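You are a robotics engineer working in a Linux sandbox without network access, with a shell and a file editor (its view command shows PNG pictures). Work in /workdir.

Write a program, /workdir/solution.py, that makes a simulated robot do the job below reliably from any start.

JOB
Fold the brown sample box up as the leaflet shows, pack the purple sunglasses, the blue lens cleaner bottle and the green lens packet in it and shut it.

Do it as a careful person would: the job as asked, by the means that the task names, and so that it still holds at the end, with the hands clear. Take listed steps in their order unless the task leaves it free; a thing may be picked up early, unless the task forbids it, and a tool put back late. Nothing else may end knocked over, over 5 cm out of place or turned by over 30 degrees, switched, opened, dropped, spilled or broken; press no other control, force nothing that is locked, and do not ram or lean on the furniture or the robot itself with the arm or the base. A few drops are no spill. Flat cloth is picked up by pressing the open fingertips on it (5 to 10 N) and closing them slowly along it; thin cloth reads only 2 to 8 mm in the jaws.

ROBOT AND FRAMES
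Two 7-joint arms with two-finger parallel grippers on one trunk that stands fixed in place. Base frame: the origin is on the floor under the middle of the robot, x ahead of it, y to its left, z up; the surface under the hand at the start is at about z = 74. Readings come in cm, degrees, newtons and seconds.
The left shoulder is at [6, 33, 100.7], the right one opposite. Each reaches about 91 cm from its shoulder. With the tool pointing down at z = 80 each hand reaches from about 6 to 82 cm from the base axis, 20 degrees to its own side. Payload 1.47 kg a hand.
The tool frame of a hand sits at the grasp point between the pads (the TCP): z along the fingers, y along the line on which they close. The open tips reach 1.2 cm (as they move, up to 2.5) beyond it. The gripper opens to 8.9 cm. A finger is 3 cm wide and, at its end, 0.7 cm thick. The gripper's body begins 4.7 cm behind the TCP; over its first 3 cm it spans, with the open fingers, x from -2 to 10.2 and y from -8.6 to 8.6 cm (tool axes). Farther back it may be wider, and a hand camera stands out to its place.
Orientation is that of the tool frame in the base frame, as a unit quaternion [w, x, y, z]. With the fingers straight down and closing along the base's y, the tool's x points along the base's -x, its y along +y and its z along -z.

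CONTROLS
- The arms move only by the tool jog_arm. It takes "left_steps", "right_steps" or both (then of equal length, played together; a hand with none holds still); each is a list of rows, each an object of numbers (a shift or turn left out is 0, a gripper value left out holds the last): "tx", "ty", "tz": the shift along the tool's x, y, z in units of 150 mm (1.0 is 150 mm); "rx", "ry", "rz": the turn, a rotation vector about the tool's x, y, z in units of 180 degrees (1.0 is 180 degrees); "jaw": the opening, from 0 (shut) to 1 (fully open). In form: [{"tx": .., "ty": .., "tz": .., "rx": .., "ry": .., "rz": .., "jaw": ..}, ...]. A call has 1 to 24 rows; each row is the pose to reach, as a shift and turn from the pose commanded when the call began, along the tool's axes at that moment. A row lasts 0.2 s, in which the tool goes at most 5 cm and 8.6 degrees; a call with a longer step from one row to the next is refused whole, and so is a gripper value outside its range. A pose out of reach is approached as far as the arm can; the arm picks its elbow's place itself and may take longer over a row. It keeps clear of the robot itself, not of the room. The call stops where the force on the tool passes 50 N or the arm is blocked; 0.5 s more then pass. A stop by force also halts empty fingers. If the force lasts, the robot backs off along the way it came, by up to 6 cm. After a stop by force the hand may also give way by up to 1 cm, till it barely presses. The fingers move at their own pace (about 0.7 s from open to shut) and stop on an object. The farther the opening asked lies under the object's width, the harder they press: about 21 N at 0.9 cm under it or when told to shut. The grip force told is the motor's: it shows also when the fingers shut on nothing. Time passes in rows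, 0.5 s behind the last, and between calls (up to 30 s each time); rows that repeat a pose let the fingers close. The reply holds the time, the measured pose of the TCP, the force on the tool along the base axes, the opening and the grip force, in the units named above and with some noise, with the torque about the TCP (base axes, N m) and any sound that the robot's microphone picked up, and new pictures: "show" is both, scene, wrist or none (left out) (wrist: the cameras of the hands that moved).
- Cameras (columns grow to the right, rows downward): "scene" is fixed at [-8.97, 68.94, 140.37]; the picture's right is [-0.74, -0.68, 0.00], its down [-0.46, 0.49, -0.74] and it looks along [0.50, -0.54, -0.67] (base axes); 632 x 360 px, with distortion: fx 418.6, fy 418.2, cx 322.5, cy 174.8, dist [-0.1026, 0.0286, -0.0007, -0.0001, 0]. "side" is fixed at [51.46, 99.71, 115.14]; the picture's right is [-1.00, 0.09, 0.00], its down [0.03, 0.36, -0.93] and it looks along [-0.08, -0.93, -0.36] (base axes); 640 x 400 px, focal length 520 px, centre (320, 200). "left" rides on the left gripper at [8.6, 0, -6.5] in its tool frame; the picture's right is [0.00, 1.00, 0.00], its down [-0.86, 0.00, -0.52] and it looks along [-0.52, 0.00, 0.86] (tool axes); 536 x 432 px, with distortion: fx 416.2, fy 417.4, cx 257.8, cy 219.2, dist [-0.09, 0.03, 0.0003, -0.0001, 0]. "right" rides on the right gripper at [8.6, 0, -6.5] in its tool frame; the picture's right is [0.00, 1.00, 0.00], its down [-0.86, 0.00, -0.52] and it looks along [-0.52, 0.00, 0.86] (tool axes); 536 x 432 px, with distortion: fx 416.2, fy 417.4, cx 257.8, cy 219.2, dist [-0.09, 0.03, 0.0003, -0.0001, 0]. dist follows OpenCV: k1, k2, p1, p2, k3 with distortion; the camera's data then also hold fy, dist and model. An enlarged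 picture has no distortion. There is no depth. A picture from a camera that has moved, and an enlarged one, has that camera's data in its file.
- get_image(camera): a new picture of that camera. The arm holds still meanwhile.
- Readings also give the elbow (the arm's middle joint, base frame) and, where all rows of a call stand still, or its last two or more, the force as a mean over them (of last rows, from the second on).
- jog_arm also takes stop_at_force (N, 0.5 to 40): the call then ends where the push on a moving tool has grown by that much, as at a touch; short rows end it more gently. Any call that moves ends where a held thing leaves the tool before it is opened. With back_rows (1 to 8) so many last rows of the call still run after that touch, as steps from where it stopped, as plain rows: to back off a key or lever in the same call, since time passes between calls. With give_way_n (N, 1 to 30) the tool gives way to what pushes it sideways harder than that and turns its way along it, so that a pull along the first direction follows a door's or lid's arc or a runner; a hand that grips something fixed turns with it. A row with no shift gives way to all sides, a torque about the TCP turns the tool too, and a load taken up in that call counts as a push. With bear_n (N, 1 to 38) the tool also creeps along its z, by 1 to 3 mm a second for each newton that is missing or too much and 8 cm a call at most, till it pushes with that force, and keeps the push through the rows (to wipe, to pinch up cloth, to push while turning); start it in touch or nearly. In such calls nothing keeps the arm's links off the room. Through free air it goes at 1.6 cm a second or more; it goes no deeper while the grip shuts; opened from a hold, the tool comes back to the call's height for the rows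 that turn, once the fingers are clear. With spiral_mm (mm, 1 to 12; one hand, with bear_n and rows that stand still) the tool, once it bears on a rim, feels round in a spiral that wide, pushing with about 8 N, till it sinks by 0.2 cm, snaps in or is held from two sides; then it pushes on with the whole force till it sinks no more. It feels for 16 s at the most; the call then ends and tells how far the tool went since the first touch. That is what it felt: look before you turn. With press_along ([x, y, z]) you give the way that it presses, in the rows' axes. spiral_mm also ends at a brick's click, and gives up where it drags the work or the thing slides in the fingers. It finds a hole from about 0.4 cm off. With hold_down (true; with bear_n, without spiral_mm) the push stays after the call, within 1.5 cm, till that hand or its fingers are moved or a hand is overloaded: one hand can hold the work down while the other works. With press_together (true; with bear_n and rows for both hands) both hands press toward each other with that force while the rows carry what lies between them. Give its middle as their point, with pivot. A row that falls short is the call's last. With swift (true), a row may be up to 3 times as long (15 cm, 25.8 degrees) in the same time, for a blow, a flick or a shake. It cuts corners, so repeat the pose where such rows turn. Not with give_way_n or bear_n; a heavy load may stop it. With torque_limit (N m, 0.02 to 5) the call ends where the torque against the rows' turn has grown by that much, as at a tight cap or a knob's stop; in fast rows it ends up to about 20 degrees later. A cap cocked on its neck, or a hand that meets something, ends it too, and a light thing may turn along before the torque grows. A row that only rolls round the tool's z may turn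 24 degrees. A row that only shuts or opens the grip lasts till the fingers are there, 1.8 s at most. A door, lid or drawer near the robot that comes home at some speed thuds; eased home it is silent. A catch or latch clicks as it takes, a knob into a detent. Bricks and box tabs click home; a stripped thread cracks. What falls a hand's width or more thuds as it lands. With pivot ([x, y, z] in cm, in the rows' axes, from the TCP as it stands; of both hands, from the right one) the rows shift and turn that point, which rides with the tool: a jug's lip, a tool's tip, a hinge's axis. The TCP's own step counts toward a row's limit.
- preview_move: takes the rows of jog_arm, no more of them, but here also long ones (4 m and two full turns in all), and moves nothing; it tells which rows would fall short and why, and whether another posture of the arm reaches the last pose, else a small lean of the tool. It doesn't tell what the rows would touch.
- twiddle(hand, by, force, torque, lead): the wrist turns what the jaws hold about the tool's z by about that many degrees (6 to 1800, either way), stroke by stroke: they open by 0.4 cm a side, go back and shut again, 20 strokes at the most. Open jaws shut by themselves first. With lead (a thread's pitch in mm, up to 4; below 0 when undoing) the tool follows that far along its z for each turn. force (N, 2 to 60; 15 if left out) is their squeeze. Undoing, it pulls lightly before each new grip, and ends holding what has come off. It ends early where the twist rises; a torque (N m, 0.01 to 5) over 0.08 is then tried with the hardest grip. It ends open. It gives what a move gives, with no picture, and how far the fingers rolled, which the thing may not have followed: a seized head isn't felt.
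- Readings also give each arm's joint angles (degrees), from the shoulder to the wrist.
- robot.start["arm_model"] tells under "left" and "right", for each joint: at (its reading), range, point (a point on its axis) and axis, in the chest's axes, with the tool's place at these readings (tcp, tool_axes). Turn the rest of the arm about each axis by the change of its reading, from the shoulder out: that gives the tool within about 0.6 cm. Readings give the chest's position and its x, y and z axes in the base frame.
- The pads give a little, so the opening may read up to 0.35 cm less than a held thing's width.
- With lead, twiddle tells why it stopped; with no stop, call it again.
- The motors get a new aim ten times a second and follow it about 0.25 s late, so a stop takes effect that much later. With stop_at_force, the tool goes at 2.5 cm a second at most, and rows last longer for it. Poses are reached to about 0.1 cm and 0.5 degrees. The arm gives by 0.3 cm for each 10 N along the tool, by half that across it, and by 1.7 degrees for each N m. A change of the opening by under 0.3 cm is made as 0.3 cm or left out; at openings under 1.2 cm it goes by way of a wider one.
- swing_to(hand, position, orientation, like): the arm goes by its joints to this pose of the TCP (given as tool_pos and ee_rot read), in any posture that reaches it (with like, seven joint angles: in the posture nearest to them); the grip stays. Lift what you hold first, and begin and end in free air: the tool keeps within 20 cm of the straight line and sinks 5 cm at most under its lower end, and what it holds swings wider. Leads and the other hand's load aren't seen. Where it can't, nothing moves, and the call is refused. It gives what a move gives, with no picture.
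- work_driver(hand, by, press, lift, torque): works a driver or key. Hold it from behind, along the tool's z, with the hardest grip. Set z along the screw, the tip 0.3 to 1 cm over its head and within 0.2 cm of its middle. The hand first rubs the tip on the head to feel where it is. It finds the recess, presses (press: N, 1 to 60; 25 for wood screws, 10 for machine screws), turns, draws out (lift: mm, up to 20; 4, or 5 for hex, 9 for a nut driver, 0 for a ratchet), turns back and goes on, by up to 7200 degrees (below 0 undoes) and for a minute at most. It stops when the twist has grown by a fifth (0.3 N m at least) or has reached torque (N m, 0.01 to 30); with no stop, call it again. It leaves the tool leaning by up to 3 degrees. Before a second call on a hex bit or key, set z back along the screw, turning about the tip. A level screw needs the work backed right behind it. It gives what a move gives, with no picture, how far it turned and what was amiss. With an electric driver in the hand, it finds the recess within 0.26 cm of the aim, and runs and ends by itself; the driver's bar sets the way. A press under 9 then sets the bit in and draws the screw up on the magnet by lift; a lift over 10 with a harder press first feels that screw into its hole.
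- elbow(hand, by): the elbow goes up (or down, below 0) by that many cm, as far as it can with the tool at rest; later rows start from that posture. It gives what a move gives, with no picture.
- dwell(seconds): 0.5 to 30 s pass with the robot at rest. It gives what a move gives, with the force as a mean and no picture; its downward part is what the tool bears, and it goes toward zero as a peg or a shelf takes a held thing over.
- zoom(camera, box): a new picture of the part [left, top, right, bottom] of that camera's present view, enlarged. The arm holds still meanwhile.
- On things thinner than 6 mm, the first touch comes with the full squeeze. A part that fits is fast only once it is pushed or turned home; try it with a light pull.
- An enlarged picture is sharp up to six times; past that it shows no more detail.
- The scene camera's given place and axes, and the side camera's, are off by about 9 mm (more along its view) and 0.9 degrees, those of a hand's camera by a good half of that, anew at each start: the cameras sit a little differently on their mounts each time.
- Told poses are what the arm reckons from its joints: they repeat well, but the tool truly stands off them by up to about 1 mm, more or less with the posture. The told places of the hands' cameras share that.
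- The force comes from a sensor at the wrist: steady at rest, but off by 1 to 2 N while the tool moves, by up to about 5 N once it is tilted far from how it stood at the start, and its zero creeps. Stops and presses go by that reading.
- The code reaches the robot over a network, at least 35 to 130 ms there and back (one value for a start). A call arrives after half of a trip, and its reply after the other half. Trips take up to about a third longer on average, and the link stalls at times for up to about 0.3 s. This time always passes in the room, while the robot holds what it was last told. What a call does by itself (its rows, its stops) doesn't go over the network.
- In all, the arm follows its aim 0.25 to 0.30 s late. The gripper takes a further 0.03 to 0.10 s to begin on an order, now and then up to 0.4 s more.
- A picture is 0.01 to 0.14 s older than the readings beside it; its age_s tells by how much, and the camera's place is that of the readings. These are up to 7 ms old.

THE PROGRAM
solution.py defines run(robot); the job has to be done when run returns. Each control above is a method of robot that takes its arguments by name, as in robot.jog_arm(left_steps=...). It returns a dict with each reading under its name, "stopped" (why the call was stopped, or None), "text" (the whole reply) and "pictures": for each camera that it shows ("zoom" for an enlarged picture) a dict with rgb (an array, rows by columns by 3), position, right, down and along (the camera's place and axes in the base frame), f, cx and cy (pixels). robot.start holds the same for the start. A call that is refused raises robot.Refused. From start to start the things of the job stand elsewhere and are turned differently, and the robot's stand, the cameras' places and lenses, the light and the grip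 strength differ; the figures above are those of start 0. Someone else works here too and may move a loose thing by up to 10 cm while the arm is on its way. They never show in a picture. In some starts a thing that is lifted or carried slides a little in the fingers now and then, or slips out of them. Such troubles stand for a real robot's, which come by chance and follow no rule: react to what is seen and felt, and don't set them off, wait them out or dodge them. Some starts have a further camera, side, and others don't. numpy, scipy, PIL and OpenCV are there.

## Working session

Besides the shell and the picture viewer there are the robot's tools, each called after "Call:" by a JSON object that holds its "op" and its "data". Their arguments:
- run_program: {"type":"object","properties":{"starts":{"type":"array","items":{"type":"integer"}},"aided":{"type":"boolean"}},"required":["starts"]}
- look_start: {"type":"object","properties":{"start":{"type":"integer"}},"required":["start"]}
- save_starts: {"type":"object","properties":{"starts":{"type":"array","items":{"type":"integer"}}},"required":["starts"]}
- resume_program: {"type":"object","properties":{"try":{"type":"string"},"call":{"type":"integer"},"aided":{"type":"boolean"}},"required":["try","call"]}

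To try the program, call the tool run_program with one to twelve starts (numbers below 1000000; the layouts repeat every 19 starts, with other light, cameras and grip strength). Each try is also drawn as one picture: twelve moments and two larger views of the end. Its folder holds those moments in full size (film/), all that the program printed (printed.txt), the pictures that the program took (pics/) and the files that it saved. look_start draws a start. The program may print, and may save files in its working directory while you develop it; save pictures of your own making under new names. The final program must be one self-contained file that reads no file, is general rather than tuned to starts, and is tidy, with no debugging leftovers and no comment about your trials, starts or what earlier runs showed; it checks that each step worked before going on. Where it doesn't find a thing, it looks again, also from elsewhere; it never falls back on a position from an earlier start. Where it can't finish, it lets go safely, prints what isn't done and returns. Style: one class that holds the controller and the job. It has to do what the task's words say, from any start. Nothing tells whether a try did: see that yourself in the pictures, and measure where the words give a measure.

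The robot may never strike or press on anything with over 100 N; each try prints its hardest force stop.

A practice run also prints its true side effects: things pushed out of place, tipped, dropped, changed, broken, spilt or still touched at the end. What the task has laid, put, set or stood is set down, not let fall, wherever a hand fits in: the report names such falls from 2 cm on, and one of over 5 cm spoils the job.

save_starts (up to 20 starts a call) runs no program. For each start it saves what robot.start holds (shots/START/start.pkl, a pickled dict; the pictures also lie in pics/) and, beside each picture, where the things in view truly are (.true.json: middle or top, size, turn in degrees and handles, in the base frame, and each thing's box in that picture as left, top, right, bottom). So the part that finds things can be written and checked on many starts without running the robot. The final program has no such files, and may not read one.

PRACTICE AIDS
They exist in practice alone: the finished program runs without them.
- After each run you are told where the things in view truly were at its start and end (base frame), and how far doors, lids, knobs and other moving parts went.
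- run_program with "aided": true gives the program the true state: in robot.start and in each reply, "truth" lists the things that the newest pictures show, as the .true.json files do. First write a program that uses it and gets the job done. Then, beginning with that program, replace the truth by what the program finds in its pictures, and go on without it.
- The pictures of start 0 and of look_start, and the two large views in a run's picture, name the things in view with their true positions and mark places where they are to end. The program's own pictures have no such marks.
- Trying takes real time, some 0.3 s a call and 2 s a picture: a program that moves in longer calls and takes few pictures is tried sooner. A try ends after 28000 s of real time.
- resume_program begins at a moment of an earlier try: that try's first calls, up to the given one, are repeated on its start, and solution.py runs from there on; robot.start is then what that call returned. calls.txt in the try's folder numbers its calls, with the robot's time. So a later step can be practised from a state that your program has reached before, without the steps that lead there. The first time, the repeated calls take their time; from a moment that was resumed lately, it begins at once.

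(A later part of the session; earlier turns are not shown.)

```bash
cd /workdir && cat src/d_vision.py src/e_place.py
```

```text
    # ---------------------------------------------------------------- eyes

    def look(self, hand):
        """A picture from a hand's camera, undistorted, with masks of card and of bare table."""
        picture = self.call('get_image', camera=hand)['pictures'][hand]
        lens = np.array([[picture['f'], 0, picture['cx']], [0, picture.get('fy', picture['f']), picture['cy']], [0, 0, 1]])
        rgb = picture['rgb'].astype(np.float32)
        if picture.get('dist') is not None:
            rgb = cv2.undistort(rgb, lens, vec(*picture['dist']))
        tints = tint(rgb)
        lit = cv2.blur(rgb.max(2), (3, 3)) > 62
        if hand not in self.table_tint:
            self.table_tint[hand] = self.commonest_tint(tints[lit])
        tints -= self.table_tint[hand]
        brown = tints @ CARD_TINT / (CARD_TINT @ CARD_TINT)
        other = np.abs(tints @ unit(vec(-CARD_TINT[1], CARD_TINT[0])))
        card = lit & (brown > 0.5) & (brown < 2) & (other < 0.15)
        table = lit & (np.abs(brown - 0.1) < 0.35) & (other < 0.035)
        if table.any():
            table &= rgb[..., 1] < min(245, 1.4 * np.median(rgb[table, 1]))
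        return dict(hand=hand, lens=lens, rgb=rgb, tints=tints, position=vec(*picture['position']),
                    axes=np.array([picture['right'], picture['down'], picture['along']]).T,
                    lit=lit.astype(np.float32), card=card.astype(np.float32), table=table.astype(np.float32))

    @staticmethod
    def commonest_tint(tints):
        """The table's tint: the commonest one in the less brown half of a wide view."""
        tints = tints[tints[:, 0] <= np.median(tints[:, 0]) + 0.05]
        counts, first, second = np.histogram2d(*tints.T, bins=120, range=[(-0.6, 0.6)] * 2)
        i, j = np.unravel_index(cv2.GaussianBlur(counts, (0, 0), 1.2).argmax(), counts.shape)
        return vec(first[i], second[j]) + 0.005

    def camera(self, view):
        """The place and axes of a view's camera, corrected for how it sits on its mount."""
        mount = self.mount[view['hand']]
        return (view['position'] + view['axes'] @ mount[:3],
                view['axes'] @ Rotation.from_rotvec(mount[3:], degrees=True).as_matrix())

    def project(self, view, points):
        position, axes = self.camera(view)
        local = (points - position) @ axes @ view['lens'].T
        return local[..., :2] / np.maximum(local[..., 2:], 0.5)

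    def silhouette(self, view, box, scale=1):
        panels = list(corners(box).values())
        pixels = (self.project(view, np.concatenate(panels)) + 0.5) / scale - 0.5
        shape = tuple(size // scale for size in view['card'].shape)
        return draw(shape, np.split(pixels, np.cumsum([len(panel) for panel in panels])[:-1]))

    def overlap(self, views, box):
        """How much card, less bare table, the views show where the box is supposed to be."""
        total = 0
        for view in views:
            if 'coarse' not in view:
                rows, columns = view['card'].shape
                view['coarse'] = cv2.resize(view['card'] - view['table'], (columns // 4, rows // 4),
                                            interpolation=cv2.INTER_AREA)
            total += float((self.silhouette(view, box, 4) * view['coarse']).sum())
        return total

    def align(self, views, box, strides):
        """Climb to the best overlap by changing the given values, in ever smaller strides."""
        best = self.overlap(views, box)
        for part in (1, 0.5, 0.25):
            for _ in range(12):
                before = best
                for key, stride in strides.items():
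                    for change in (stride * part, -stride * part):
                        trial = {**box, key: box[key] + change}
                        score = self.overlap(views, trial)
                        if score > best + 3:
                            box, best = trial, score
                            break
                if best == before:
                    break
        return box, best

    def outline(self, view):
        """Points of the card that should stand out against the table, with their outward normals."""
        mask = self.silhouette(view, self.box).astype(np.float32)
        names, points, pixels, normals = [], [], [], []
        for name, (rotation, shift) in fold(self.box).items():
            flat, directions = EDGES[name]
            faces = np.array([flat, flat + CARD * Z])
            seen = self.project(view, faces @ rotation.T + shift)
            run = self.project(view, (flat + 0.1 * directions) @ rotation.T + shift) - seen[0]
            across = run[:, ::-1] * (1, -1) / (np.linalg.norm(run, axis=1, keepdims=True) + 1e-9)
            for normal in (across, -across):
                outer = (seen * normal).sum(2).argmax(0), np.arange(len(flat))
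                probe = sample(mask, seen[outer][:, None] + normal[:, None] * vec(-5, -2, 2, 4, 7)[:, None])
                keep = (probe[:, :2].min(1) > 0.5) & (probe[:, 2:].max(1) < 0.5)
                keep &= ((seen[outer] > 8) & (seen[outer] < vec(*mask.shape[::-1]) - 8)).all(1)
                names += [name] * int(keep.sum())
                points.append(faces[outer][keep])
                pixels.append(seen[outer][keep])
                normals.append(normal[keep])
        return np.array(names), np.concatenate(points), np.concatenate(pixels), np.concatenate(normals)

    def match_edges(self, view, search):
        """Look across the expected outline for the step from card to table, this many pixels each way."""
        names, points, pixels, normals = self.outline(view)
        if not len(names):
            return None
        offsets = np.arange(-search - 6, search + 7)
        lines = pixels[:, None] + normals[:, None] * offsets[:, None]
        card, table, rgb = (sample(view[key], lines) for key in ('card', 'table', 'rgb'))
        middles, rows = np.arange(6, len(offsets) - 6), np.arange(len(names))[:, None]
        inside = card[:, middles[:, None] - np.arange(1, 6)].mean(2)
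        outside = table[:, middles[:, None] + np.arange(1, 6)].mean(2)
        quality = np.minimum(inside, outside)
        best = (inside + outside - 0.3 * np.abs(offsets[middles]) / search).argmax(1)
        window = rgb[rows, middles[best][:, None] + np.arange(-5, 6)]
        chroma = window[..., 0] - window[..., 2] * (window[:, -2:, 0].sum(1) / (window[:, -2:, 2].sum(1) + 1))[:, None]
        covered = np.clip(chroma / np.maximum(chroma[:, :3].mean(1, keepdims=True), 1), 0, 1)
        shift = offsets[middles][best] + covered[:, 3:9].sum(1) - 2.5
        found = quality[rows[:, 0], best] > 0.65
        wrong = ~found & ((table[:, 6 + search - 3] > 0.5) | (card[:, 6 + search + 4] > 0.5) & (table.max(1) > 0.5))
        return dict(view=view, names=names[found], points=points[found], normals=normals[found],
                    targets=(pixels + normals * shift[:, None])[found], wrong=names[wrong])

    def misses(self, matches):
        """How many pixels each matched edge point is from where the model has it."""
        placed = fold(self.box)
        errors = []
        for match in matches:
            points = np.zeros_like(match['points'])
            for name in set(match['names']):
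                chosen = match['names'] == name
                points[chosen] = match['points'][chosen] @ placed[name][0].T + placed[name][1]
            errors.append(((self.project(match['view'], points) - match['targets']) * match['normals']).sum(1))
        return np.concatenate(errors)

    def fit(self, views, spread, searches=(14, 6, 3), calibrate=False):
        """Fit the values named in spread, which tells how far off each may be, to the card's edges.

        With calibrate, the cameras' mounts are fitted too. Returns the share of edges that agree.
        """
        hands = sorted({view['hand'] for view in views}) if calibrate else []
        prior = vec(*[self.box[key] for key in spread], *[0] * 6 * len(hands))
        sigma = vec(*spread.values(), *[0.5, 0.5, 0.5, 0.6, 0.6, 0.6] * len(hands))
        values = np.concatenate([prior[:len(spread)], *[self.mount[hand] for hand in hands]])

        def errors(trial):
            self.box.update(zip(spread, trial.tolist()))
            self.mount.update(zip(hands, trial[len(spread):].reshape(-1, 6)))
            return self.misses(matches)

        for search in searches:
            matches = [match for match in (self.match_edges(view, search) for view in views) if match]
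            if sum(len(match['names']) for match in matches) < 12:
                return 0.0
            for _ in range(3):
                now = errors(values)
                slopes = np.array([(errors(values + nudge) - now) * 100 for nudge in np.diag(sigma / 100)]).T
                slopes[np.abs(slopes) < 0.6] = 0
                weights = 0.5 / (1 + (now / (0.4 * search)) ** 2)
                values = values - sigma * np.linalg.solve(slopes.T @ (slopes * weights[:, None]) + np.eye(len(values)),
                                                          slopes.T @ (now * weights) + (values - prior) / sigma)
            now = errors(values)
        return float((np.abs(now) < 2.5).sum() / (len(now) + sum(len(match['wrong']) for match in matches)))

    def top_view(self, views, key):
        """Where on the table's plane any of the views has this mask set."""
        return np.max([sample(view[key], self.project(view, GRID + Z * self.box['z'])) for view in views], 0) > 0.5

    def covered(self, views):
        """The share of card among the card and bare table that the views show where the box should be."""
        masks = [self.silhouette(view, self.box) > 0 for view in views]
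        card, table = (sum(float(view[key][mask].sum()) for view, mask in zip(views, masks)) for key in ('card', 'table'))
        return card / (card + table + 1)

    def track(self, views, fresh=()):
        """Find the box near where it was, and the panels named as fresh at whatever angle they stand."""
        before = self.box
        loose = [name for name in PANELS if name in fresh or before[name] and name not in self.locked]
        for stride in (0.5, 4):
            box, _ = self.align(views, before, dict(x=stride, y=stride, yaw=2 * stride))
            for name in fresh:
                box = max(({**box, name: angle} for angle in range(0, 131, 10)),
                          key=lambda trial: self.overlap(views, trial) - 0.1 * abs(trial[name] - before[name]))
            self.box = dict(self.align(views, box, dict(x=0.5, y=0.5, yaw=1, **dict.fromkeys(loose, 8)))[0])
            if self.fit(views, dict(x=1, y=1, yaw=2, **dict.fromkeys(loose, 8))) > 0.75:
                return True
        self.box = before
        return False

    def inspect(self, *fresh):
        """Look at the box from above with both hands, and from farther off if it is not where it was."""
        middle = 10 if self.locked and self.box['lid'] < 45 else 3
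        for point in (vec(13, middle, 24.5), vec(22, middle, 38), vec(17, middle - 7, 34)):
            for hand in sorted(HANDS, key=lambda hand: -SIDE_OF[hand] * (self.box['y'] - self.aim[hand][0][1])):
                sx = SIDE_OF[hand]
                self.travel(hand, self.pose(point * (sx, 1, 1), down(sx * X), opening=FULL_OPEN))
            self.settle(*HANDS)
            if self.track([self.look(hand) for hand in HANDS], fresh):
                return
        raise RuntimeError('the box was lost from sight')

    def stands(self, hand):
        """Whether one hand's camera shows the box where it is thought to be; that place is corrected a little."""
        before = dict(self.box)
        if self.fit([self.look(hand)], dict(x=0.3, y=0.3, yaw=0.6), (8, 4)) > 0.7:
            return True
        self.box = before
        return False

    def confirm(self, hand):
        if not self.stands(hand):
            raise RuntimeError('the box has moved')

    def achieve(self, goals, action, *arguments):
        """Repeat an action until the cameras show each panel in goals folded past its angle."""
        for _ in range(5):
            self.attempt(action, *arguments)
            self.inspect(*[name for name in goals if name not in self.locked])
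            short = [name for name, angle in goals.items() if self.box[name] < angle]
            if not short:
                return
        raise RuntimeError(f'the {short[0]} does not stay folded')

    # ---------------------------------------------------------------- laying the blank out

    def find_blank(self, views):
        """Find the flat blank, wherever it lies and however it is turned."""
        card = cv2.erode(self.top_view(views, 'card').astype(np.uint8), np.ones((15, 15), np.uint8))
        count, _, stats, middles = cv2.connectedComponentsWithStats(card)
        if count < 2:
            return False
        column, row = middles[1 + stats[1:, cv2.CC_STAT_AREA].argmax()]
        middle = GRID[int(row), int(column)]
        trials = []
        for yaw in range(-270, 90, 30):
            x, y, _ = middle - turn(Z, yaw) @ (5 * Y)
            trials.append(self.align(views, {**self.box, 'x': x, 'y': y, 'yaw': yaw}, dict(x=2, y=2, yaw=10)))
        self.box = max(trials, key=lambda trial: trial[1])[0]
        self.box['yaw'] = wrap(self.box['yaw'] + 90) - 90
        return self.fit(views, dict(x=2, y=2, yaw=5), (20, 12, 6, 3), calibrate=True) > 0.8

    def survey(self):
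        """Look over the whole table from both sides and find the blank. Returns the views."""
        for x, inward in ((45, 0), (50, 10), (40, 15)):
            self.swing('left', (vec(x, 52 - inward, self.box['z'] + 42), down(Y), FULL_OPEN))
            self.swing('right', (vec(45, inward - 25, self.box['z'] + 42), down(-Y), FULL_OPEN))
            views = [self.look(hand) for hand in HANDS]
            if self.find_blank(views):
                return views
        raise RuntimeError('the flat box was not found')

    def obstacles(self, views):
        """Find the table's front edge. Returns the cells of the table that are taken by other things."""
        bare = self.top_view(views, 'table')
        own = draw(bare.shape, [(panel[:, 1::-1] - GRID[0, 0, 1::-1]) / CELL for panel in corners(self.box).values()])
        own = cv2.dilate(own, np.ones((5, 5), np.uint8)) > 0
        others = self.top_view(views, 'lit') & ~bare & ~own
        votes = (bare.astype(float) - (~bare & ~own))[:, np.abs(GRID[0, :, 1] - 20) < 30].sum(1)
        self.table_edge = float(GRID[np.cumsum(votes)[:int(45 / CELL)].argmin(), 0, 0] + CELL / 2)
        others &= GRID[..., 0] > self.table_edge + 1.5
        return cv2.morphologyEx(others.astype(np.uint8), cv2.MORPH_OPEN, np.ones((3, 3), np.uint8)) > 0

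    def work_place(self, taken):
        """Where the blank is folded: beside the tray, its front over the table's edge, its lid to the back."""
        beside = taken & (GRID[..., 0] < self.table_edge + 43) & (GRID[..., 1] < self.box['y'] - 3)
        return vec(max(self.table_edge + 15.6, 36.5), GRID[beside][:, 1].max(initial=-3) + 18, -90)

    def drag_path(self, taken, goal):
        """Poses (x, y, yaw) that take the blank to the goal by the shortest way that is clear."""
        room = cv2.distanceTransform((~taken & (GRID[..., 0] > self.table_edge - 7)).astype(np.uint8), cv2.DIST_L2, 5) * CELL
        outline = np.concatenate([points[::2] for points, _ in EDGES.values()]) @ (1, 1j, 0)
        start = vec(self.box['x'], self.box['y'], self.box['yaw'])

        def cost(path):
            points = path[:, :1] + 1j * path[:, 1:2] + outline * np.exp(1j * np.radians(path[:, 2:]))
            cells = (np.stack([points.imag, points.real], -1) - GRID[0, 0, 1::-1]) / CELL
            gaps = sample(room, np.clip(cells, 0, vec(*room.shape[::-1]) - 1)).min(1)
            steps = np.linalg.norm(np.diff(path * (1, 1, 0.2), axis=0), axis=1)
            return float(steps @ (1 + 5 * np.maximum(2.2 - gaps[1:], 0) ** 2) + 300 * max(min(gaps[0], 1.2) - gaps.min(), 0))

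        vias = [(start + goal) / 2] + [start + (goal - start) * (along, along, turned) + (dx, dy, 0)
                                       for along in (0, 0.5, 1) for turned in (0, 0.5, 1)
                                       for dx in (-4, 0, 4) for dy in (0, 3, 6, 10, 14)]
        return min((np.vstack([np.linspace(start, via, 13), np.linspace(via, goal, 13)[1:]]) for via in vias), key=cost)

    def drag(self, path):
        """Slide the blank along the path under two pressing fingers. Returns without moving it if it has gone."""
        path = path[(np.abs(path[:, 2] - path[0, 2]) <= 56) & (np.abs(np.diff(path, axis=0, prepend=0)).max(1) > 1e-6)]
        middle = (path[0, 2] + path[-1, 2]) / 2

        def finger(hand, place, height):
            outward = -SIDE_OF[hand] * Y
            rotation = down(outward, outward, 18)
            point = vec(*place[:2], self.box['z'] + CARD + height) + 11.5 * turn(Z, place[2] - middle) @ outward
            return point - rotation @ tip(rotation, -Z), rotation, 0

        self.move({hand: [finger(hand, path[0], 14), finger(hand, path[0], 2.5)] for hand in HANDS})
        if self.covered([self.look(hand) for hand in HANDS]) > 0.93:
            zero = {hand: self.force(hand) for hand in HANDS}
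            felt = {hand: self.touch(hand, finger(hand, path[0], -1.5)) - 1.5 for hand in HANDS}
            self.move({hand: [finger(hand, path[0], felt[hand] - 0.5)] * 3 for hand in HANDS})
            depth = {hand: np.clip(6.5 / max(self.felt(hand, zero[hand])[2], 1), 0.3, 1.1) for hand in HANDS}
            lag = path[-1] - path[len(path) // 2]
            length = np.linalg.norm(lag * (1, 1, 0.2))
            lag *= min(0.25 + 0.6 * length, 1.3) / length
            self.move({hand: [finger(hand, place, felt[hand] - depth[hand]) for place in [path[0], *path[::2], path[-1] + lag]]
                       for hand in HANDS}, step=1.5)
            self.note('dragged')
        self.lift(*HANDS, by=14)

    def lay_out(self):
        """Bring the blank to the work place, and learn there how the cameras sit on the hands."""
        for _ in range(7):
            views = self.survey()
            taken = self.obstacles(views)
            self.work = goal = self.work_place(taken)
            miss = vec(self.box['x'], self.box['y'], self.box['yaw']) - goal
            self.note('miss', miss, goal)
            if -0.8 < miss[0] < 1.5 and -1 < miss[1] < 2.5 and abs(miss[2]) < 4:
                for point, camera in ((vec(12, 12, 27), vec(0.26, 0.97, 0)), (vec(13, 3, 24), X)):
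                    for hand, sx in SIDE_OF.items():
                        self.travel(hand, self.pose(point * (sx, 1, 1), down(camera * (sx, 1, 1)), opening=FULL_OPEN))
                    views += [self.look(hand) for hand in HANDS]
                if self.fit(views, dict(x=1, y=1, yaw=2), (20, 10, 5, 3), calibrate=True) > 0.8:
                    ahead = self.obstacles(views[:2]) & (GRID[..., 0] > goal[0] + 20) & (np.abs(GRID[..., 1] - goal[1]) < 10)
                    self.room_ahead = GRID[ahead][:, 0].min(initial=100)
                    return
            else:
                self.attempt(self.drag, self.drag_path(taken, goal))
        raise RuntimeError('the flat box could not be laid out for folding')
```

```bash
cd /workdir && cat src/f_tray.py src/g_lid.py
```

```text
    # ---------------------------------------------------------------- folding the tray of the box

    def pin(self, hand, point, toward, lean):
        """Press the floor down at a point, with no push to the side."""
        rotation = down(toward, toward, lean)
        above, near, close, on = (self.pose(point + Z * (CARD + height), rotation, tip(rotation, -Z)) for height in (12, 5.5, 1, 0))
        self.travel(hand, above)
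        self.go(hand, near)
        self.ease(hand, close)
        self.settle(hand)
        zero = self.force(hand)
        inward = unit((self.arms[hand]['point'][0] - on[0]) * (1, 1, 0))
        self.go(hand, on, (on[0] - 0.8 * Z + 0.3 * inward, None, None), step=0.4)
        self.bear(hand, 28, (self.force(hand) - zero) * (1, 1, 0) / 20)

    def hold_floor(self, hand, point, toward=None, lean=22):
        """Pin the floor down with one hand while the other, from above, checks that the box has stayed."""
        self.pin(hand, point, SIDE_OF[hand] * X if toward is None else toward, lean)
        self.confirm(OTHER[hand])

    def fold_side(self, hand):
        """Raise a side wall by its edge and bend it well past upright, so that it stays standing."""
        outward, name = SIDE_OF[hand] * X, f'{hand} side'

        def nose(distance, height, lean=0):
            rotation = down(Y, outward, lean)
            return self.pose(distance * outward + height * Z, rotation, tip(rotation, -outward))

        self.hold_floor(OTHER[hand], -3.9 * outward, lean=15)
        self.go(hand, nose(14.6, 12), nose(14.6, 1))
        zero = self.force(hand)
        level = self.touch(hand, nose(14.6, -1), 2) - 1
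        self.go(hand, nose(14.6, level + 0.4))
        self.settle(hand)
        if self.box[name] < 6:
            self.go(hand, nose(14.2, level - 0.1), nose(13.0, level - 0.1), step=0.4)
            radius = 3.88 - np.clip((12.5 - self.felt(hand, zero) @ (outward - 0.5 * Z)) / 14, -0.1, 0.5)
            self.note('push', level, radius, self.felt(hand, zero))
            self.go(hand, *[nose(9.12 + radius * cos(angle), level + 4.2 * sin(angle)) for angle in (0, 2, 5, 10, 15, 22, 30, 35)])
            caught = self.felt(hand, zero) @ outward > 4
            self.note('prised', name, self.felt(hand, zero))
            self.go(hand, nose(12.8, level + 1), nose(15, level + 1), nose(14.3, level + 0.1))
            if not caught:
                raise RuntimeError(f'the finger slid over the edge of the {name}')

        def rising(angle):
            distance = 9.12 + 4.53 * cos(angle) + 0.15 * sin(angle) - np.interp(angle, [10, 45, 90], [0.45, 0.3, 0.1])
            return nose(distance, level + max(0.1, 4.53 * sin(angle) - 0.15 * cos(angle) - 0.5), angle / 9)

        def bending(angle):
            return nose(9.12 + 3.7 * cos(angle) + 0.15 * sin(angle), 0.15 + 3.7 * sin(angle) - 0.15 * cos(angle), 15)

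        self.go(hand, *map(rising, (8, 14, 22, 30, 40, 50, 60, 70, 80, 90)), *map(bending, np.linspace(95, 162, 9)))
        self.note('bent', name, f'{hand} front ear', f'{hand} back ear', self.felt(hand, zero))
        self.wait(6)
        self.go(hand, *map(bending, np.linspace(162, 60, 8)), nose(12.5, 3.5, 15), nose(12.5, 14, 15))
        self.lift(OTHER[hand], by=14)
        self.box.update({name: 88.0, f'{hand} front ear': -18.0, f'{hand} back ear': -18.0})

    def fold_ear(self, hand, end):
        """Sweep an ear round its upright crease and squeeze it toward its side wall, which the other finger backs."""
        sx, sy, name = SIDE_OF[hand], 1 if end == 'back' else -1, f'{hand} {end} ear'
        clearance = 0.8 + 4.6 * max(cos(self.box[f'{hand} side']), 0)

        def behind(angle, gap=0, rise=0):
            rotation = turn(-X, 11 * (sy < 0)) @ down(Y, sx * X, np.interp(angle, [45, 85], [9, 0]))
            radius, height = np.interp(angle, [40, 130], [4.3, 3.2]), np.interp(angle, [70, 120], [1.1, 2])
            along, across = vec(sin(angle), cos(angle)), vec(-cos(angle), sin(angle))
            thickness = (np.array([(0, -1.5), (0.6, -1.5), (1.28, -0.75), (1.28, 0.75)]) @ -across).max()
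            inward, onward = radius * along + (CARD / 2 + thickness + gap) * across
            onward += 0.7 * (sy < 0) * np.interp(angle, [40, 80, 95, 130], [0, 1, 1, 0.3])
            opening = max(inward + 0.25 + np.interp(angle, [100, 125], [clearance, 0]), 1.4)
            return self.pose(vec(sx * (9.12 - inward), sy * (7.1 + onward), height + rise), rotation,
                             vec(0, -sx * opening / 2, reach(opening)), opening)

        first, last = min(self.box[name], 65) - 5, 158 if end == 'back' else 142
        self.go(hand, behind(first, 1.5, 7), behind(first, 1.5), *map(behind, np.linspace(first, 85, 9)), behind(85))
        self.note('ear85', name, f'{hand} side')
        self.go(hand, *map(behind, np.linspace(95, last, 7)))
        self.note('ear', name, f'{hand} side')
        self.wait(6)
        self.go(hand, *map(behind, np.linspace(last, 70, 8)), behind(70, 0.5), behind(70, 0.5, 7))
        self.box[name] = 0.6 * last

    def fold_ears(self, hand, goals):
        self.hold_floor(OTHER[hand], -3 * SIDE_OF[hand] * X)
        for name, angle in goals.items():
            if self.box[name] < angle:
                self.fold_ear(hand, name.split()[1])
        self.lift(*HANDS, by=10)

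    def fold_sides(self):
        for hand in HANDS:
            self.achieve({f'{hand} side': 65}, self.fold_side, hand)
        for hand in HANDS:
            goals = {f'{hand} front ear': 76, f'{hand} back ear': 85}
            self.achieve(goals, self.fold_ears, hand, goals)

    def pinch(self, hand, point, rotation, opening=4.5):
        """Take hold of a standing wall from above while the other hand checks that the box has stayed."""
        self.travel(hand, self.pose(point + 10 * Z, rotation, opening=opening))
        self.go(hand, self.pose(vec(*point[:2], 5.7), rotation, opening=opening))
        self.ease(hand, self.pose(point, rotation, opening=opening))
        self.confirm(OTHER[hand])
        self.go(hand, self.pose(point, rotation))

    def slide(self, hand, point, rotation, place):
        """Slide the box by its pinched wall to a place (x, y, yaw)."""
        poses = []
        for between in np.linspace([self.box[key] for key in ('x', 'y', 'yaw')], place, 5)[1:].tolist():
            self.box.update(zip(('x', 'y', 'yaw'), between))
            poses.append(self.pose(point + 0.1 * Z, rotation))
        self.go(hand, *poses, step=1.5)

    def let_go(self, hand, opening=4.5):
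        self.go(hand, (None, None, opening))
        self.lift(hand, by=10)

    def lift_front(self):
        """Raise the front panels by their edge, which lies just beyond the table's, with one finger's pad."""
        def pad(angle, gap=0, rise=0):
            rotation = down(-X, -Y, 8 if gap else np.interp(angle, [0, 20], [8, 16]))
            press, depth = np.interp(angle, [0, 10, 30, 60], [0.65, 0.8, 0.6, 0.3]) - gap, np.interp(angle, [15, 45], [0.75, 1.5])
            edge = vec(0.8, press - 7.4 - 9.7 * cos(angle) - 0.15 * sin(angle), 0.15 + 9.7 * sin(angle) + rise)
            return self.pose(edge, rotation, vec(0, -FULL_OPEN / 2, reach(FULL_OPEN) - depth), FULL_OPEN)

        place, wall = vec(self.table_edge + 15.6, np.clip(18, self.work[1] - 3, self.work[1]), -90), vec(9.12, 0, 2)
        if abs(self.box['x'] - place[0]) > 0.4 or abs(self.box['y'] - place[1]) > 2 or abs(self.box['yaw'] + 90) > 2.5:
            self.stand_off('left', max(place[1] - self.box['y'], 0))
            self.pinch('right', wall, down(Y))
            self.slide('right', wall, down(Y), place)
            self.let_go('right')
            self.inspect()
        self.hold_floor('left', *FRONT_HOLD)
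        first = self.box['front']
        self.swing('right', pad(first, 1.2, 12))
        self.go('right', pad(first, 1.2, 1.5))
        rise = self.touch('right', pad(first, 1.2), 2)
        self.go('right', pad(first, 1.2, rise), pad(first, 0, rise), step=0.3)
        self.note('set', rise, 'front', 'rim', 'inner')
        self.go('right', *[pad(first + angle, 0, rise) for angle in (0.5, 1, 1.8, 2.8, 4, 6, 9, 13, 18)])
        self.note('rising', 'front', 'rim', 'inner')
        self.go('right', *map(pad, np.linspace(first + 22, first + 36, 4)))
        self.note('rising', 'front', 'rim', 'inner')
        self.go('right', *map(pad, np.linspace(first + 43, 80, 6)))
        self.note('risen', 'front', 'rim', 'inner')
        self.wait(3)
        self.go('right', *map(pad, (70, 60, 50)), pad(42, 2), pad(42, 2, 8))
        self.lift('left', by=14)
        self.box['front'] = 40.0

    def astride(self, y, z, opening=0):
        """The right hand over the front wall, with the pad that is nearer to the lid at this place."""
        return self.pose(vec(5, y - opening / 2, z), down(-X), opening=opening)

    def lowering(self, angle):
        """The right hand astride the front wall, with the inner wall pushed down to this angle."""
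        radius = np.interp(angle, [0, 55], [2.7, 3.9])
        y = radius * cos(angle) + 0.15 * sin(angle) - 6.75
        return self.astride(y, 4.65 - radius * sin(angle) + 0.15 * cos(angle), min(7.55 + y + max(0.6 - angle / 100, 0), 4.2))

    def tip_front(self):
        """Stand the front wall up and tip its inner half over the ears."""
        def rising(angle, gap=0, rise=0):
            press = np.interp(angle, [10, 45, 75, 90], [0.4, 0.3, 0.17, 0.15]) - gap
            height = 9.7 * sin(angle) - 0.15 * cos(angle) - np.interp(angle, [60, 90], [2.2, 1.7]) + rise
            return self.astride(press - 8.68 - 9.7 * cos(angle) - 0.15 * sin(angle), height)

        def tipping(angle):
            radius, thickness = 3.3 + angle / 120, 0.15 + max(0.68 * cos(angle) - 0.9 * sin(angle), 0)
            return self.astride(radius * sin(angle) - thickness * cos(angle) - 8, radius * cos(angle) + thickness * sin(angle) + 4.68)

        names = ('front', 'rim', 'inner', 'right side', 'left front ear', 'right front ear')
        first = self.box['front'] - 4
        self.swing('right', rising(first, 2, 10))
        self.go('right', rising(first, 2), *map(rising, np.linspace(first, 75, 6)), *map(rising, (80, 85, 90)))
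        self.note('risen', *names)
        self.go('right', *map(tipping, (8, 15, 22, 30, 40, 50, 60, 70, 80)))
        self.note('tipped', *names)
        self.go('right', *[self.astride(-4.1 - opening / 15, 5.45, opening) for opening in (0, 0.7, 1.4, 2.1, 2.8, 3.5, 4.2, 4.2)])
        self.note('opened', *names)
        self.go('right', *map(self.lowering, (0, 10)))

    def regain_front(self):
        """Stand up a front wall that has sprung back half rolled, with one finger behind it and the other over it."""
        def behind(angle, opening=8.4, gap=0.15, rise=0):
            point = vec(5, -7.4 - 4 * cos(angle) - gap * sin(angle), 0.15 + 4 * sin(angle) - gap * cos(angle) + rise)
            return self.pose(point, down(-X, -Y, 28), vec(0, -opening / 2, reach(opening)), opening)

        first = self.box['front'] - 4
        self.swing('right', behind(first, gap=1.2, rise=10))
        self.go('right', behind(first, gap=1.2), *map(behind, np.linspace(first, 90, 7)),
                *[behind(90, opening) for opening in (7, 5.6, 4.2, 4.2)])
        self.note('regained', 'front', 'rim', 'inner')

    def close_front(self):
        """Roll the inner wall down and pinch the two walls together while rising, which eases the tabs over the floor."""
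        self.go('right', *map(self.lowering, (20, 30, 40, 50, 58, 64, 64)))
        self.note('low', 'front', 'rim', 'inner')
        for _ in range(5):
            self.go('right', *[self.astride(gap - 7.7, z, gap)[:2] + (gap - 0.5,)
                               for gap, z in ((2.5, 1.2), (2.3, 1.35), (2.0, 1.5), (1.7, 1.65))], step=0.15)
            self.go('right', *[self.astride(-6.6, z, 1.1)[:2] + (0,) for z in (1.8, 2.3, 2.3, 1.9)], step=0.15)
            self.note('shut', 'front', 'rim', 'inner', self.opening('right'))
            if self.opening('right') < 1.07:
                break
            self.go('right', *[self.astride(-5.1, z, 2.5) for z in (1.9, 1.9, 1.1)])
        if not 0.85 < self.opening('right') < 1.07:
            raise RuntimeError('the inner wall did not come to lie against the front wall')

    def press_rim(self):
        """Press the pinched front wall's rim and ease the pinch, so that the tabs click into their slots."""
        rotation = down(Y, -X, 50)
        above = self.pose(vec(-15, -3, 10), rotation)
        rim = [self.pose(vec(x, -6.9, z), rotation, tip(rotation, -Z))
               for x, z in ((-11, 7), (-7, 5.8), (-7, 4.7), (-7, 4.4), (-7, 4.1))]
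        self.go('left', above, rim[0])
        self.ease('left', rim[1])
        self.settle('left')
        self.go('left', *rim[2:], step=0.2)
        for opening in (1.3, 1.6, 0, 1.3):
            self.go('right', *[(None, None, opening)] * 3)
            self.note('ease', self.clicks, 'front', 'rim', 'inner')
            if self.clicks >= 2:
                break
        self.go('left', *rim[1::-1], above)

    def lock_front(self):
        self.hold_floor('left', *FRONT_HOLD)
        if self.box['rim']:
            self.regain_front()
        else:
            self.tip_front()
        self.box.update(rim=52.0, inner=42.0)
        self.close_front()
        self.lift('left')
        self.press_rim()
        self.let_go('right', 3.6)
        self.box.update(LOCKED)

    def fold_front(self):
        """Raise the front wall and lock it. It holds when the tabs have clicked and it stands by itself."""
        self.achieve({'front': 22}, self.lift_front)
        for again in range(5):
            self.attempt(self.lock_front)
            self.inspect('front')
            if self.box['rim'] and self.box['front'] > 80 and (self.clicks >= 2 or again > 1):
                self.box.update(LOCKED)
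                self.locked = set(LOCKED)
                return
        raise RuntimeError('the front wall does not lock')

    # ---------------------------------------------------------------- folding the lid

    def packing_place(self):
        """Where both hands reach all of the lid and nothing is in its way."""
        return vec(max(min(38, self.room_ahead - 30.5), self.table_edge + 9.3), self.work[1] - 3, -90)

    def raise_back(self):
        """Tip the box by its front wall to get a finger under the lid, and sweep the back wall up with it."""
        wall, upright, level = vec(0, -7.08, 1.6), down(-X), tool(vec(sin(65), 0, -cos(65)), Z)

        def tipped(angle, rise=0.1):
            edge = vec(0, -7.55, 0)
            return self.pose(edge + turn(X, angle) @ (wall - edge) + rise * Z, turn(X, angle) @ upright)

        def under(angle):
            point, _, inner = on_lid(angle, 0, 9.3)
            return self.pose(point - inner * (CARD / 2 + girth(level, inner)) + vec(-9.5, 0, -1.3), level)

        self.stand_off('left', max(self.packing_place()[1] - self.box['y'], 0))
        self.pinch('right', wall, upright)
        self.slide('right', wall, upright, self.packing_place())
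        self.swing('left', self.pose(vec(-19, 20, 9), level))
        self.go('right', *map(tipped, (2, 6, 11, 16)))
        self.note('tipped', 'back', 'lid', self.opening('right'))
        self.go('left', *[self.pose(vec(x, 20, 2.6), level) for x in (-16, -9.5)])
        self.go('right', *map(tipped, (11, 6, 2)), tipped(0, -0.15))
        self.note('down', 'back', 'lid', 'left wing')
        self.go('left', *map(under, np.linspace(25, 93, 9)))
        self.note('swept', 'back', 'lid', 'left wing')
        self.wait(6)
        self.go('left', *map(under, np.linspace(93, 38, 6)), self.pose(vec(-18, 20, 9), level), self.pose(vec(-19, 12, 20), level))
        self.let_go('right')
        self.box.update(back=40.0, lid=3.0)

    def bend_wing(self, hand):
        """Stand the lid up by a wing, pinch the wing and turn it in past square."""
        outward, rest = SIDE_OF[hand] * X, min(self.box['back'], 38)

        def around(angle=0, back=88, tilt=88, depth=2.5, opening=0, behind=0):
            _, along, inner = on_lid(tilt)
            wing, face = outward * cos(angle) + inner * sin(angle), inner * cos(angle) - outward * sin(angle)
            point = on_lid(back, 0, 12)[0] + 8.7 * outward + 2.9 * wing - depth * along
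            return self.pose(point + face * (max(opening - CARD, 0) / 2 - behind),
                             tool(-along * cos(20) - wing * sin(20), -wing), opening=opening)

        self.swing(hand, around(0, rest, 65, -4, 8))
        self.go(hand, around(0, rest, 65, 3.6, 8),
                *[around(0, back, np.interp(back, [38, 80], [65, 88]), np.interp(back, [45, 88], [4.2, 2.5]), 8)
                  for back in np.linspace(rest + 8, 88, 6)],
                *[around(opening=opening) for opening in (6.5, 5, 3.5, 2, 0, 0)])
        self.note('pinched', 'back', 'lid', f'{hand} wing', self.opening(hand))
        self.go(hand, *map(around, (3, 8, 15, 30, 45, 60, 75, 90, 105, 118, 100, 80, 60)))
        self.go(hand, *[around(60, depth=depth, opening=4, behind=1.85) for depth in (2.5, 2.5, -7)])
        self.note('bent', 'back', 'lid', f'{hand} wing')
        self.box[f'{hand} wing'] = 60.0

    def crease_wing(self, hand):
        """Squeeze a bent wing flat against the lid, so that it stays turned in past square."""
        outward, rest = SIDE_OF[hand] * X, min(self.box['back'], 38) - 8

        def astride(angle=180, opening=None, back=88, away=0):
            half = (180 - angle) / 2
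            _, along, inner = on_lid(np.interp(back, [rest, 80], [rest + 28, 88]))
            across, ridge = outward * sin(half) + inner * cos(half), outward * cos(half) - inner * sin(half)
            opening = 5.2 * sin(half) + CARD * cos(half) if opening is None else opening
            point, upward, _ = on_lid(back, 0, np.interp(back, [40, 88], [9.8, 10.3]))
            point += np.interp(back, [55, 88], [7.3, 6.1]) * outward + away * (outward + upward / 3)
            point += across * opening / 2 - inner * CARD / 2
            return self.pose(point, tool(-along * cos(25) - ridge * sin(25), -ridge), vec(1.5, 0, reach(opening)), opening)

        position, rotation, opening = astride(180, 8, rest, 7)
        self.swing(hand, (position + 7 * Z, rotation, opening))
        self.go(hand, (position, rotation, opening), *[astride(180, 8, back) for back in np.linspace(rest, 88, 8)])
        self.go(hand, *[astride(*values) for values in ((130, 8), (80, 7.5), (50, 7), (42, 6), (42, 5.2))],
                *map(astride, (*range(50, 171, 10), 178, 178)))
        self.note('creased', 'back', 'lid', f'{hand} wing', self.opening(hand))
        self.wait(0.5)
        if 0.48 < self.opening(hand) < 0.85:
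            self.box[f'{hand} wing'] = 95.0
            self.locked.add(f'{hand} wing')
        self.go(hand, *[astride(180, opening) for opening in (2, 3.5, 5, 6.5)],
                *[astride(180, 6.5, back) for back in (75, 60, 45, rest + 3)], astride(180, 6.5, rest + 3, 7))
        self.lift(hand, by=8)

    def bend_flap(self):
        """Stand the lid up by its flap, pinch the flap and bend it about half way, as it is to be tucked in."""
        rest = min(self.box['back'], 38) - 8

        def around(back=88, tilt=88, depth=2.7, opening=0, behind=0):
            _, along, inner = on_lid(tilt)
            point = on_lid(back, 0, 13.77)[0] + (min(depth, 0) - 3) * X + (3.36 - depth) * along
            return self.pose(point + inner * (max(opening - CARD, 0) / 2 - behind), tool(X * sin(30) - along * cos(30), -along),
                             vec(1.5, 0, reach(opening)), opening)

        self.hold_floor('right', vec(2.5, -1, 0))
        self.swing('left', around(rest + 8, rest + 32, -4, 8))
        self.go('left', around(rest, rest + 28, -1, 8, 1.5), around(rest, rest + 28, 3.6, 8),
                *[around(back, np.interp(back, [rest, 80], [rest + 28, 88]), np.interp(back, [40, 88], [4, 2.7]), 8)
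                  for back in np.linspace(rest + 8, 88, 7)],
                *[around(opening=opening) for opening in (6.5, 5, 3.5, 2, 0, 0)])
        self.note('pinched', 'back', 'lid', 'flap', self.opening('left'))
        self.go('left', *[around(88 - 53 * part, 88 + 50 * part) for part in (0.03, 0.08, 0.15, 0.3, 0.45, 0.6, 0.7, 0.8, 0.9, 1)])
        self.note('bent', 'back', 'lid', 'flap')
        self.go('left', around(40, 90))
        self.go('left', *[around(40, 90, depth, 4, 1.85) for depth in (2.7, 2.7, -7)])
        self.lift('right', by=14)
        self.box['flap'] = 50.0

    def fold_wing(self, hand):
        self.hold_floor(OTHER[hand], vec(-2.5 * SIDE_OF[hand], -1, 0), lean=28)
        if self.box[f'{hand} wing'] < 35:
            self.bend_wing(hand)
        self.crease_wing(hand)
        self.lift(OTHER[hand], by=14)

    def fold_lid(self):
        self.achieve({'back': 28}, self.raise_back)
        for hand in ('right', 'left'):
            self.achieve({f'{hand} wing': 87}, self.fold_wing, hand)
        self.achieve({'flap': 30}, self.bend_flap)
```

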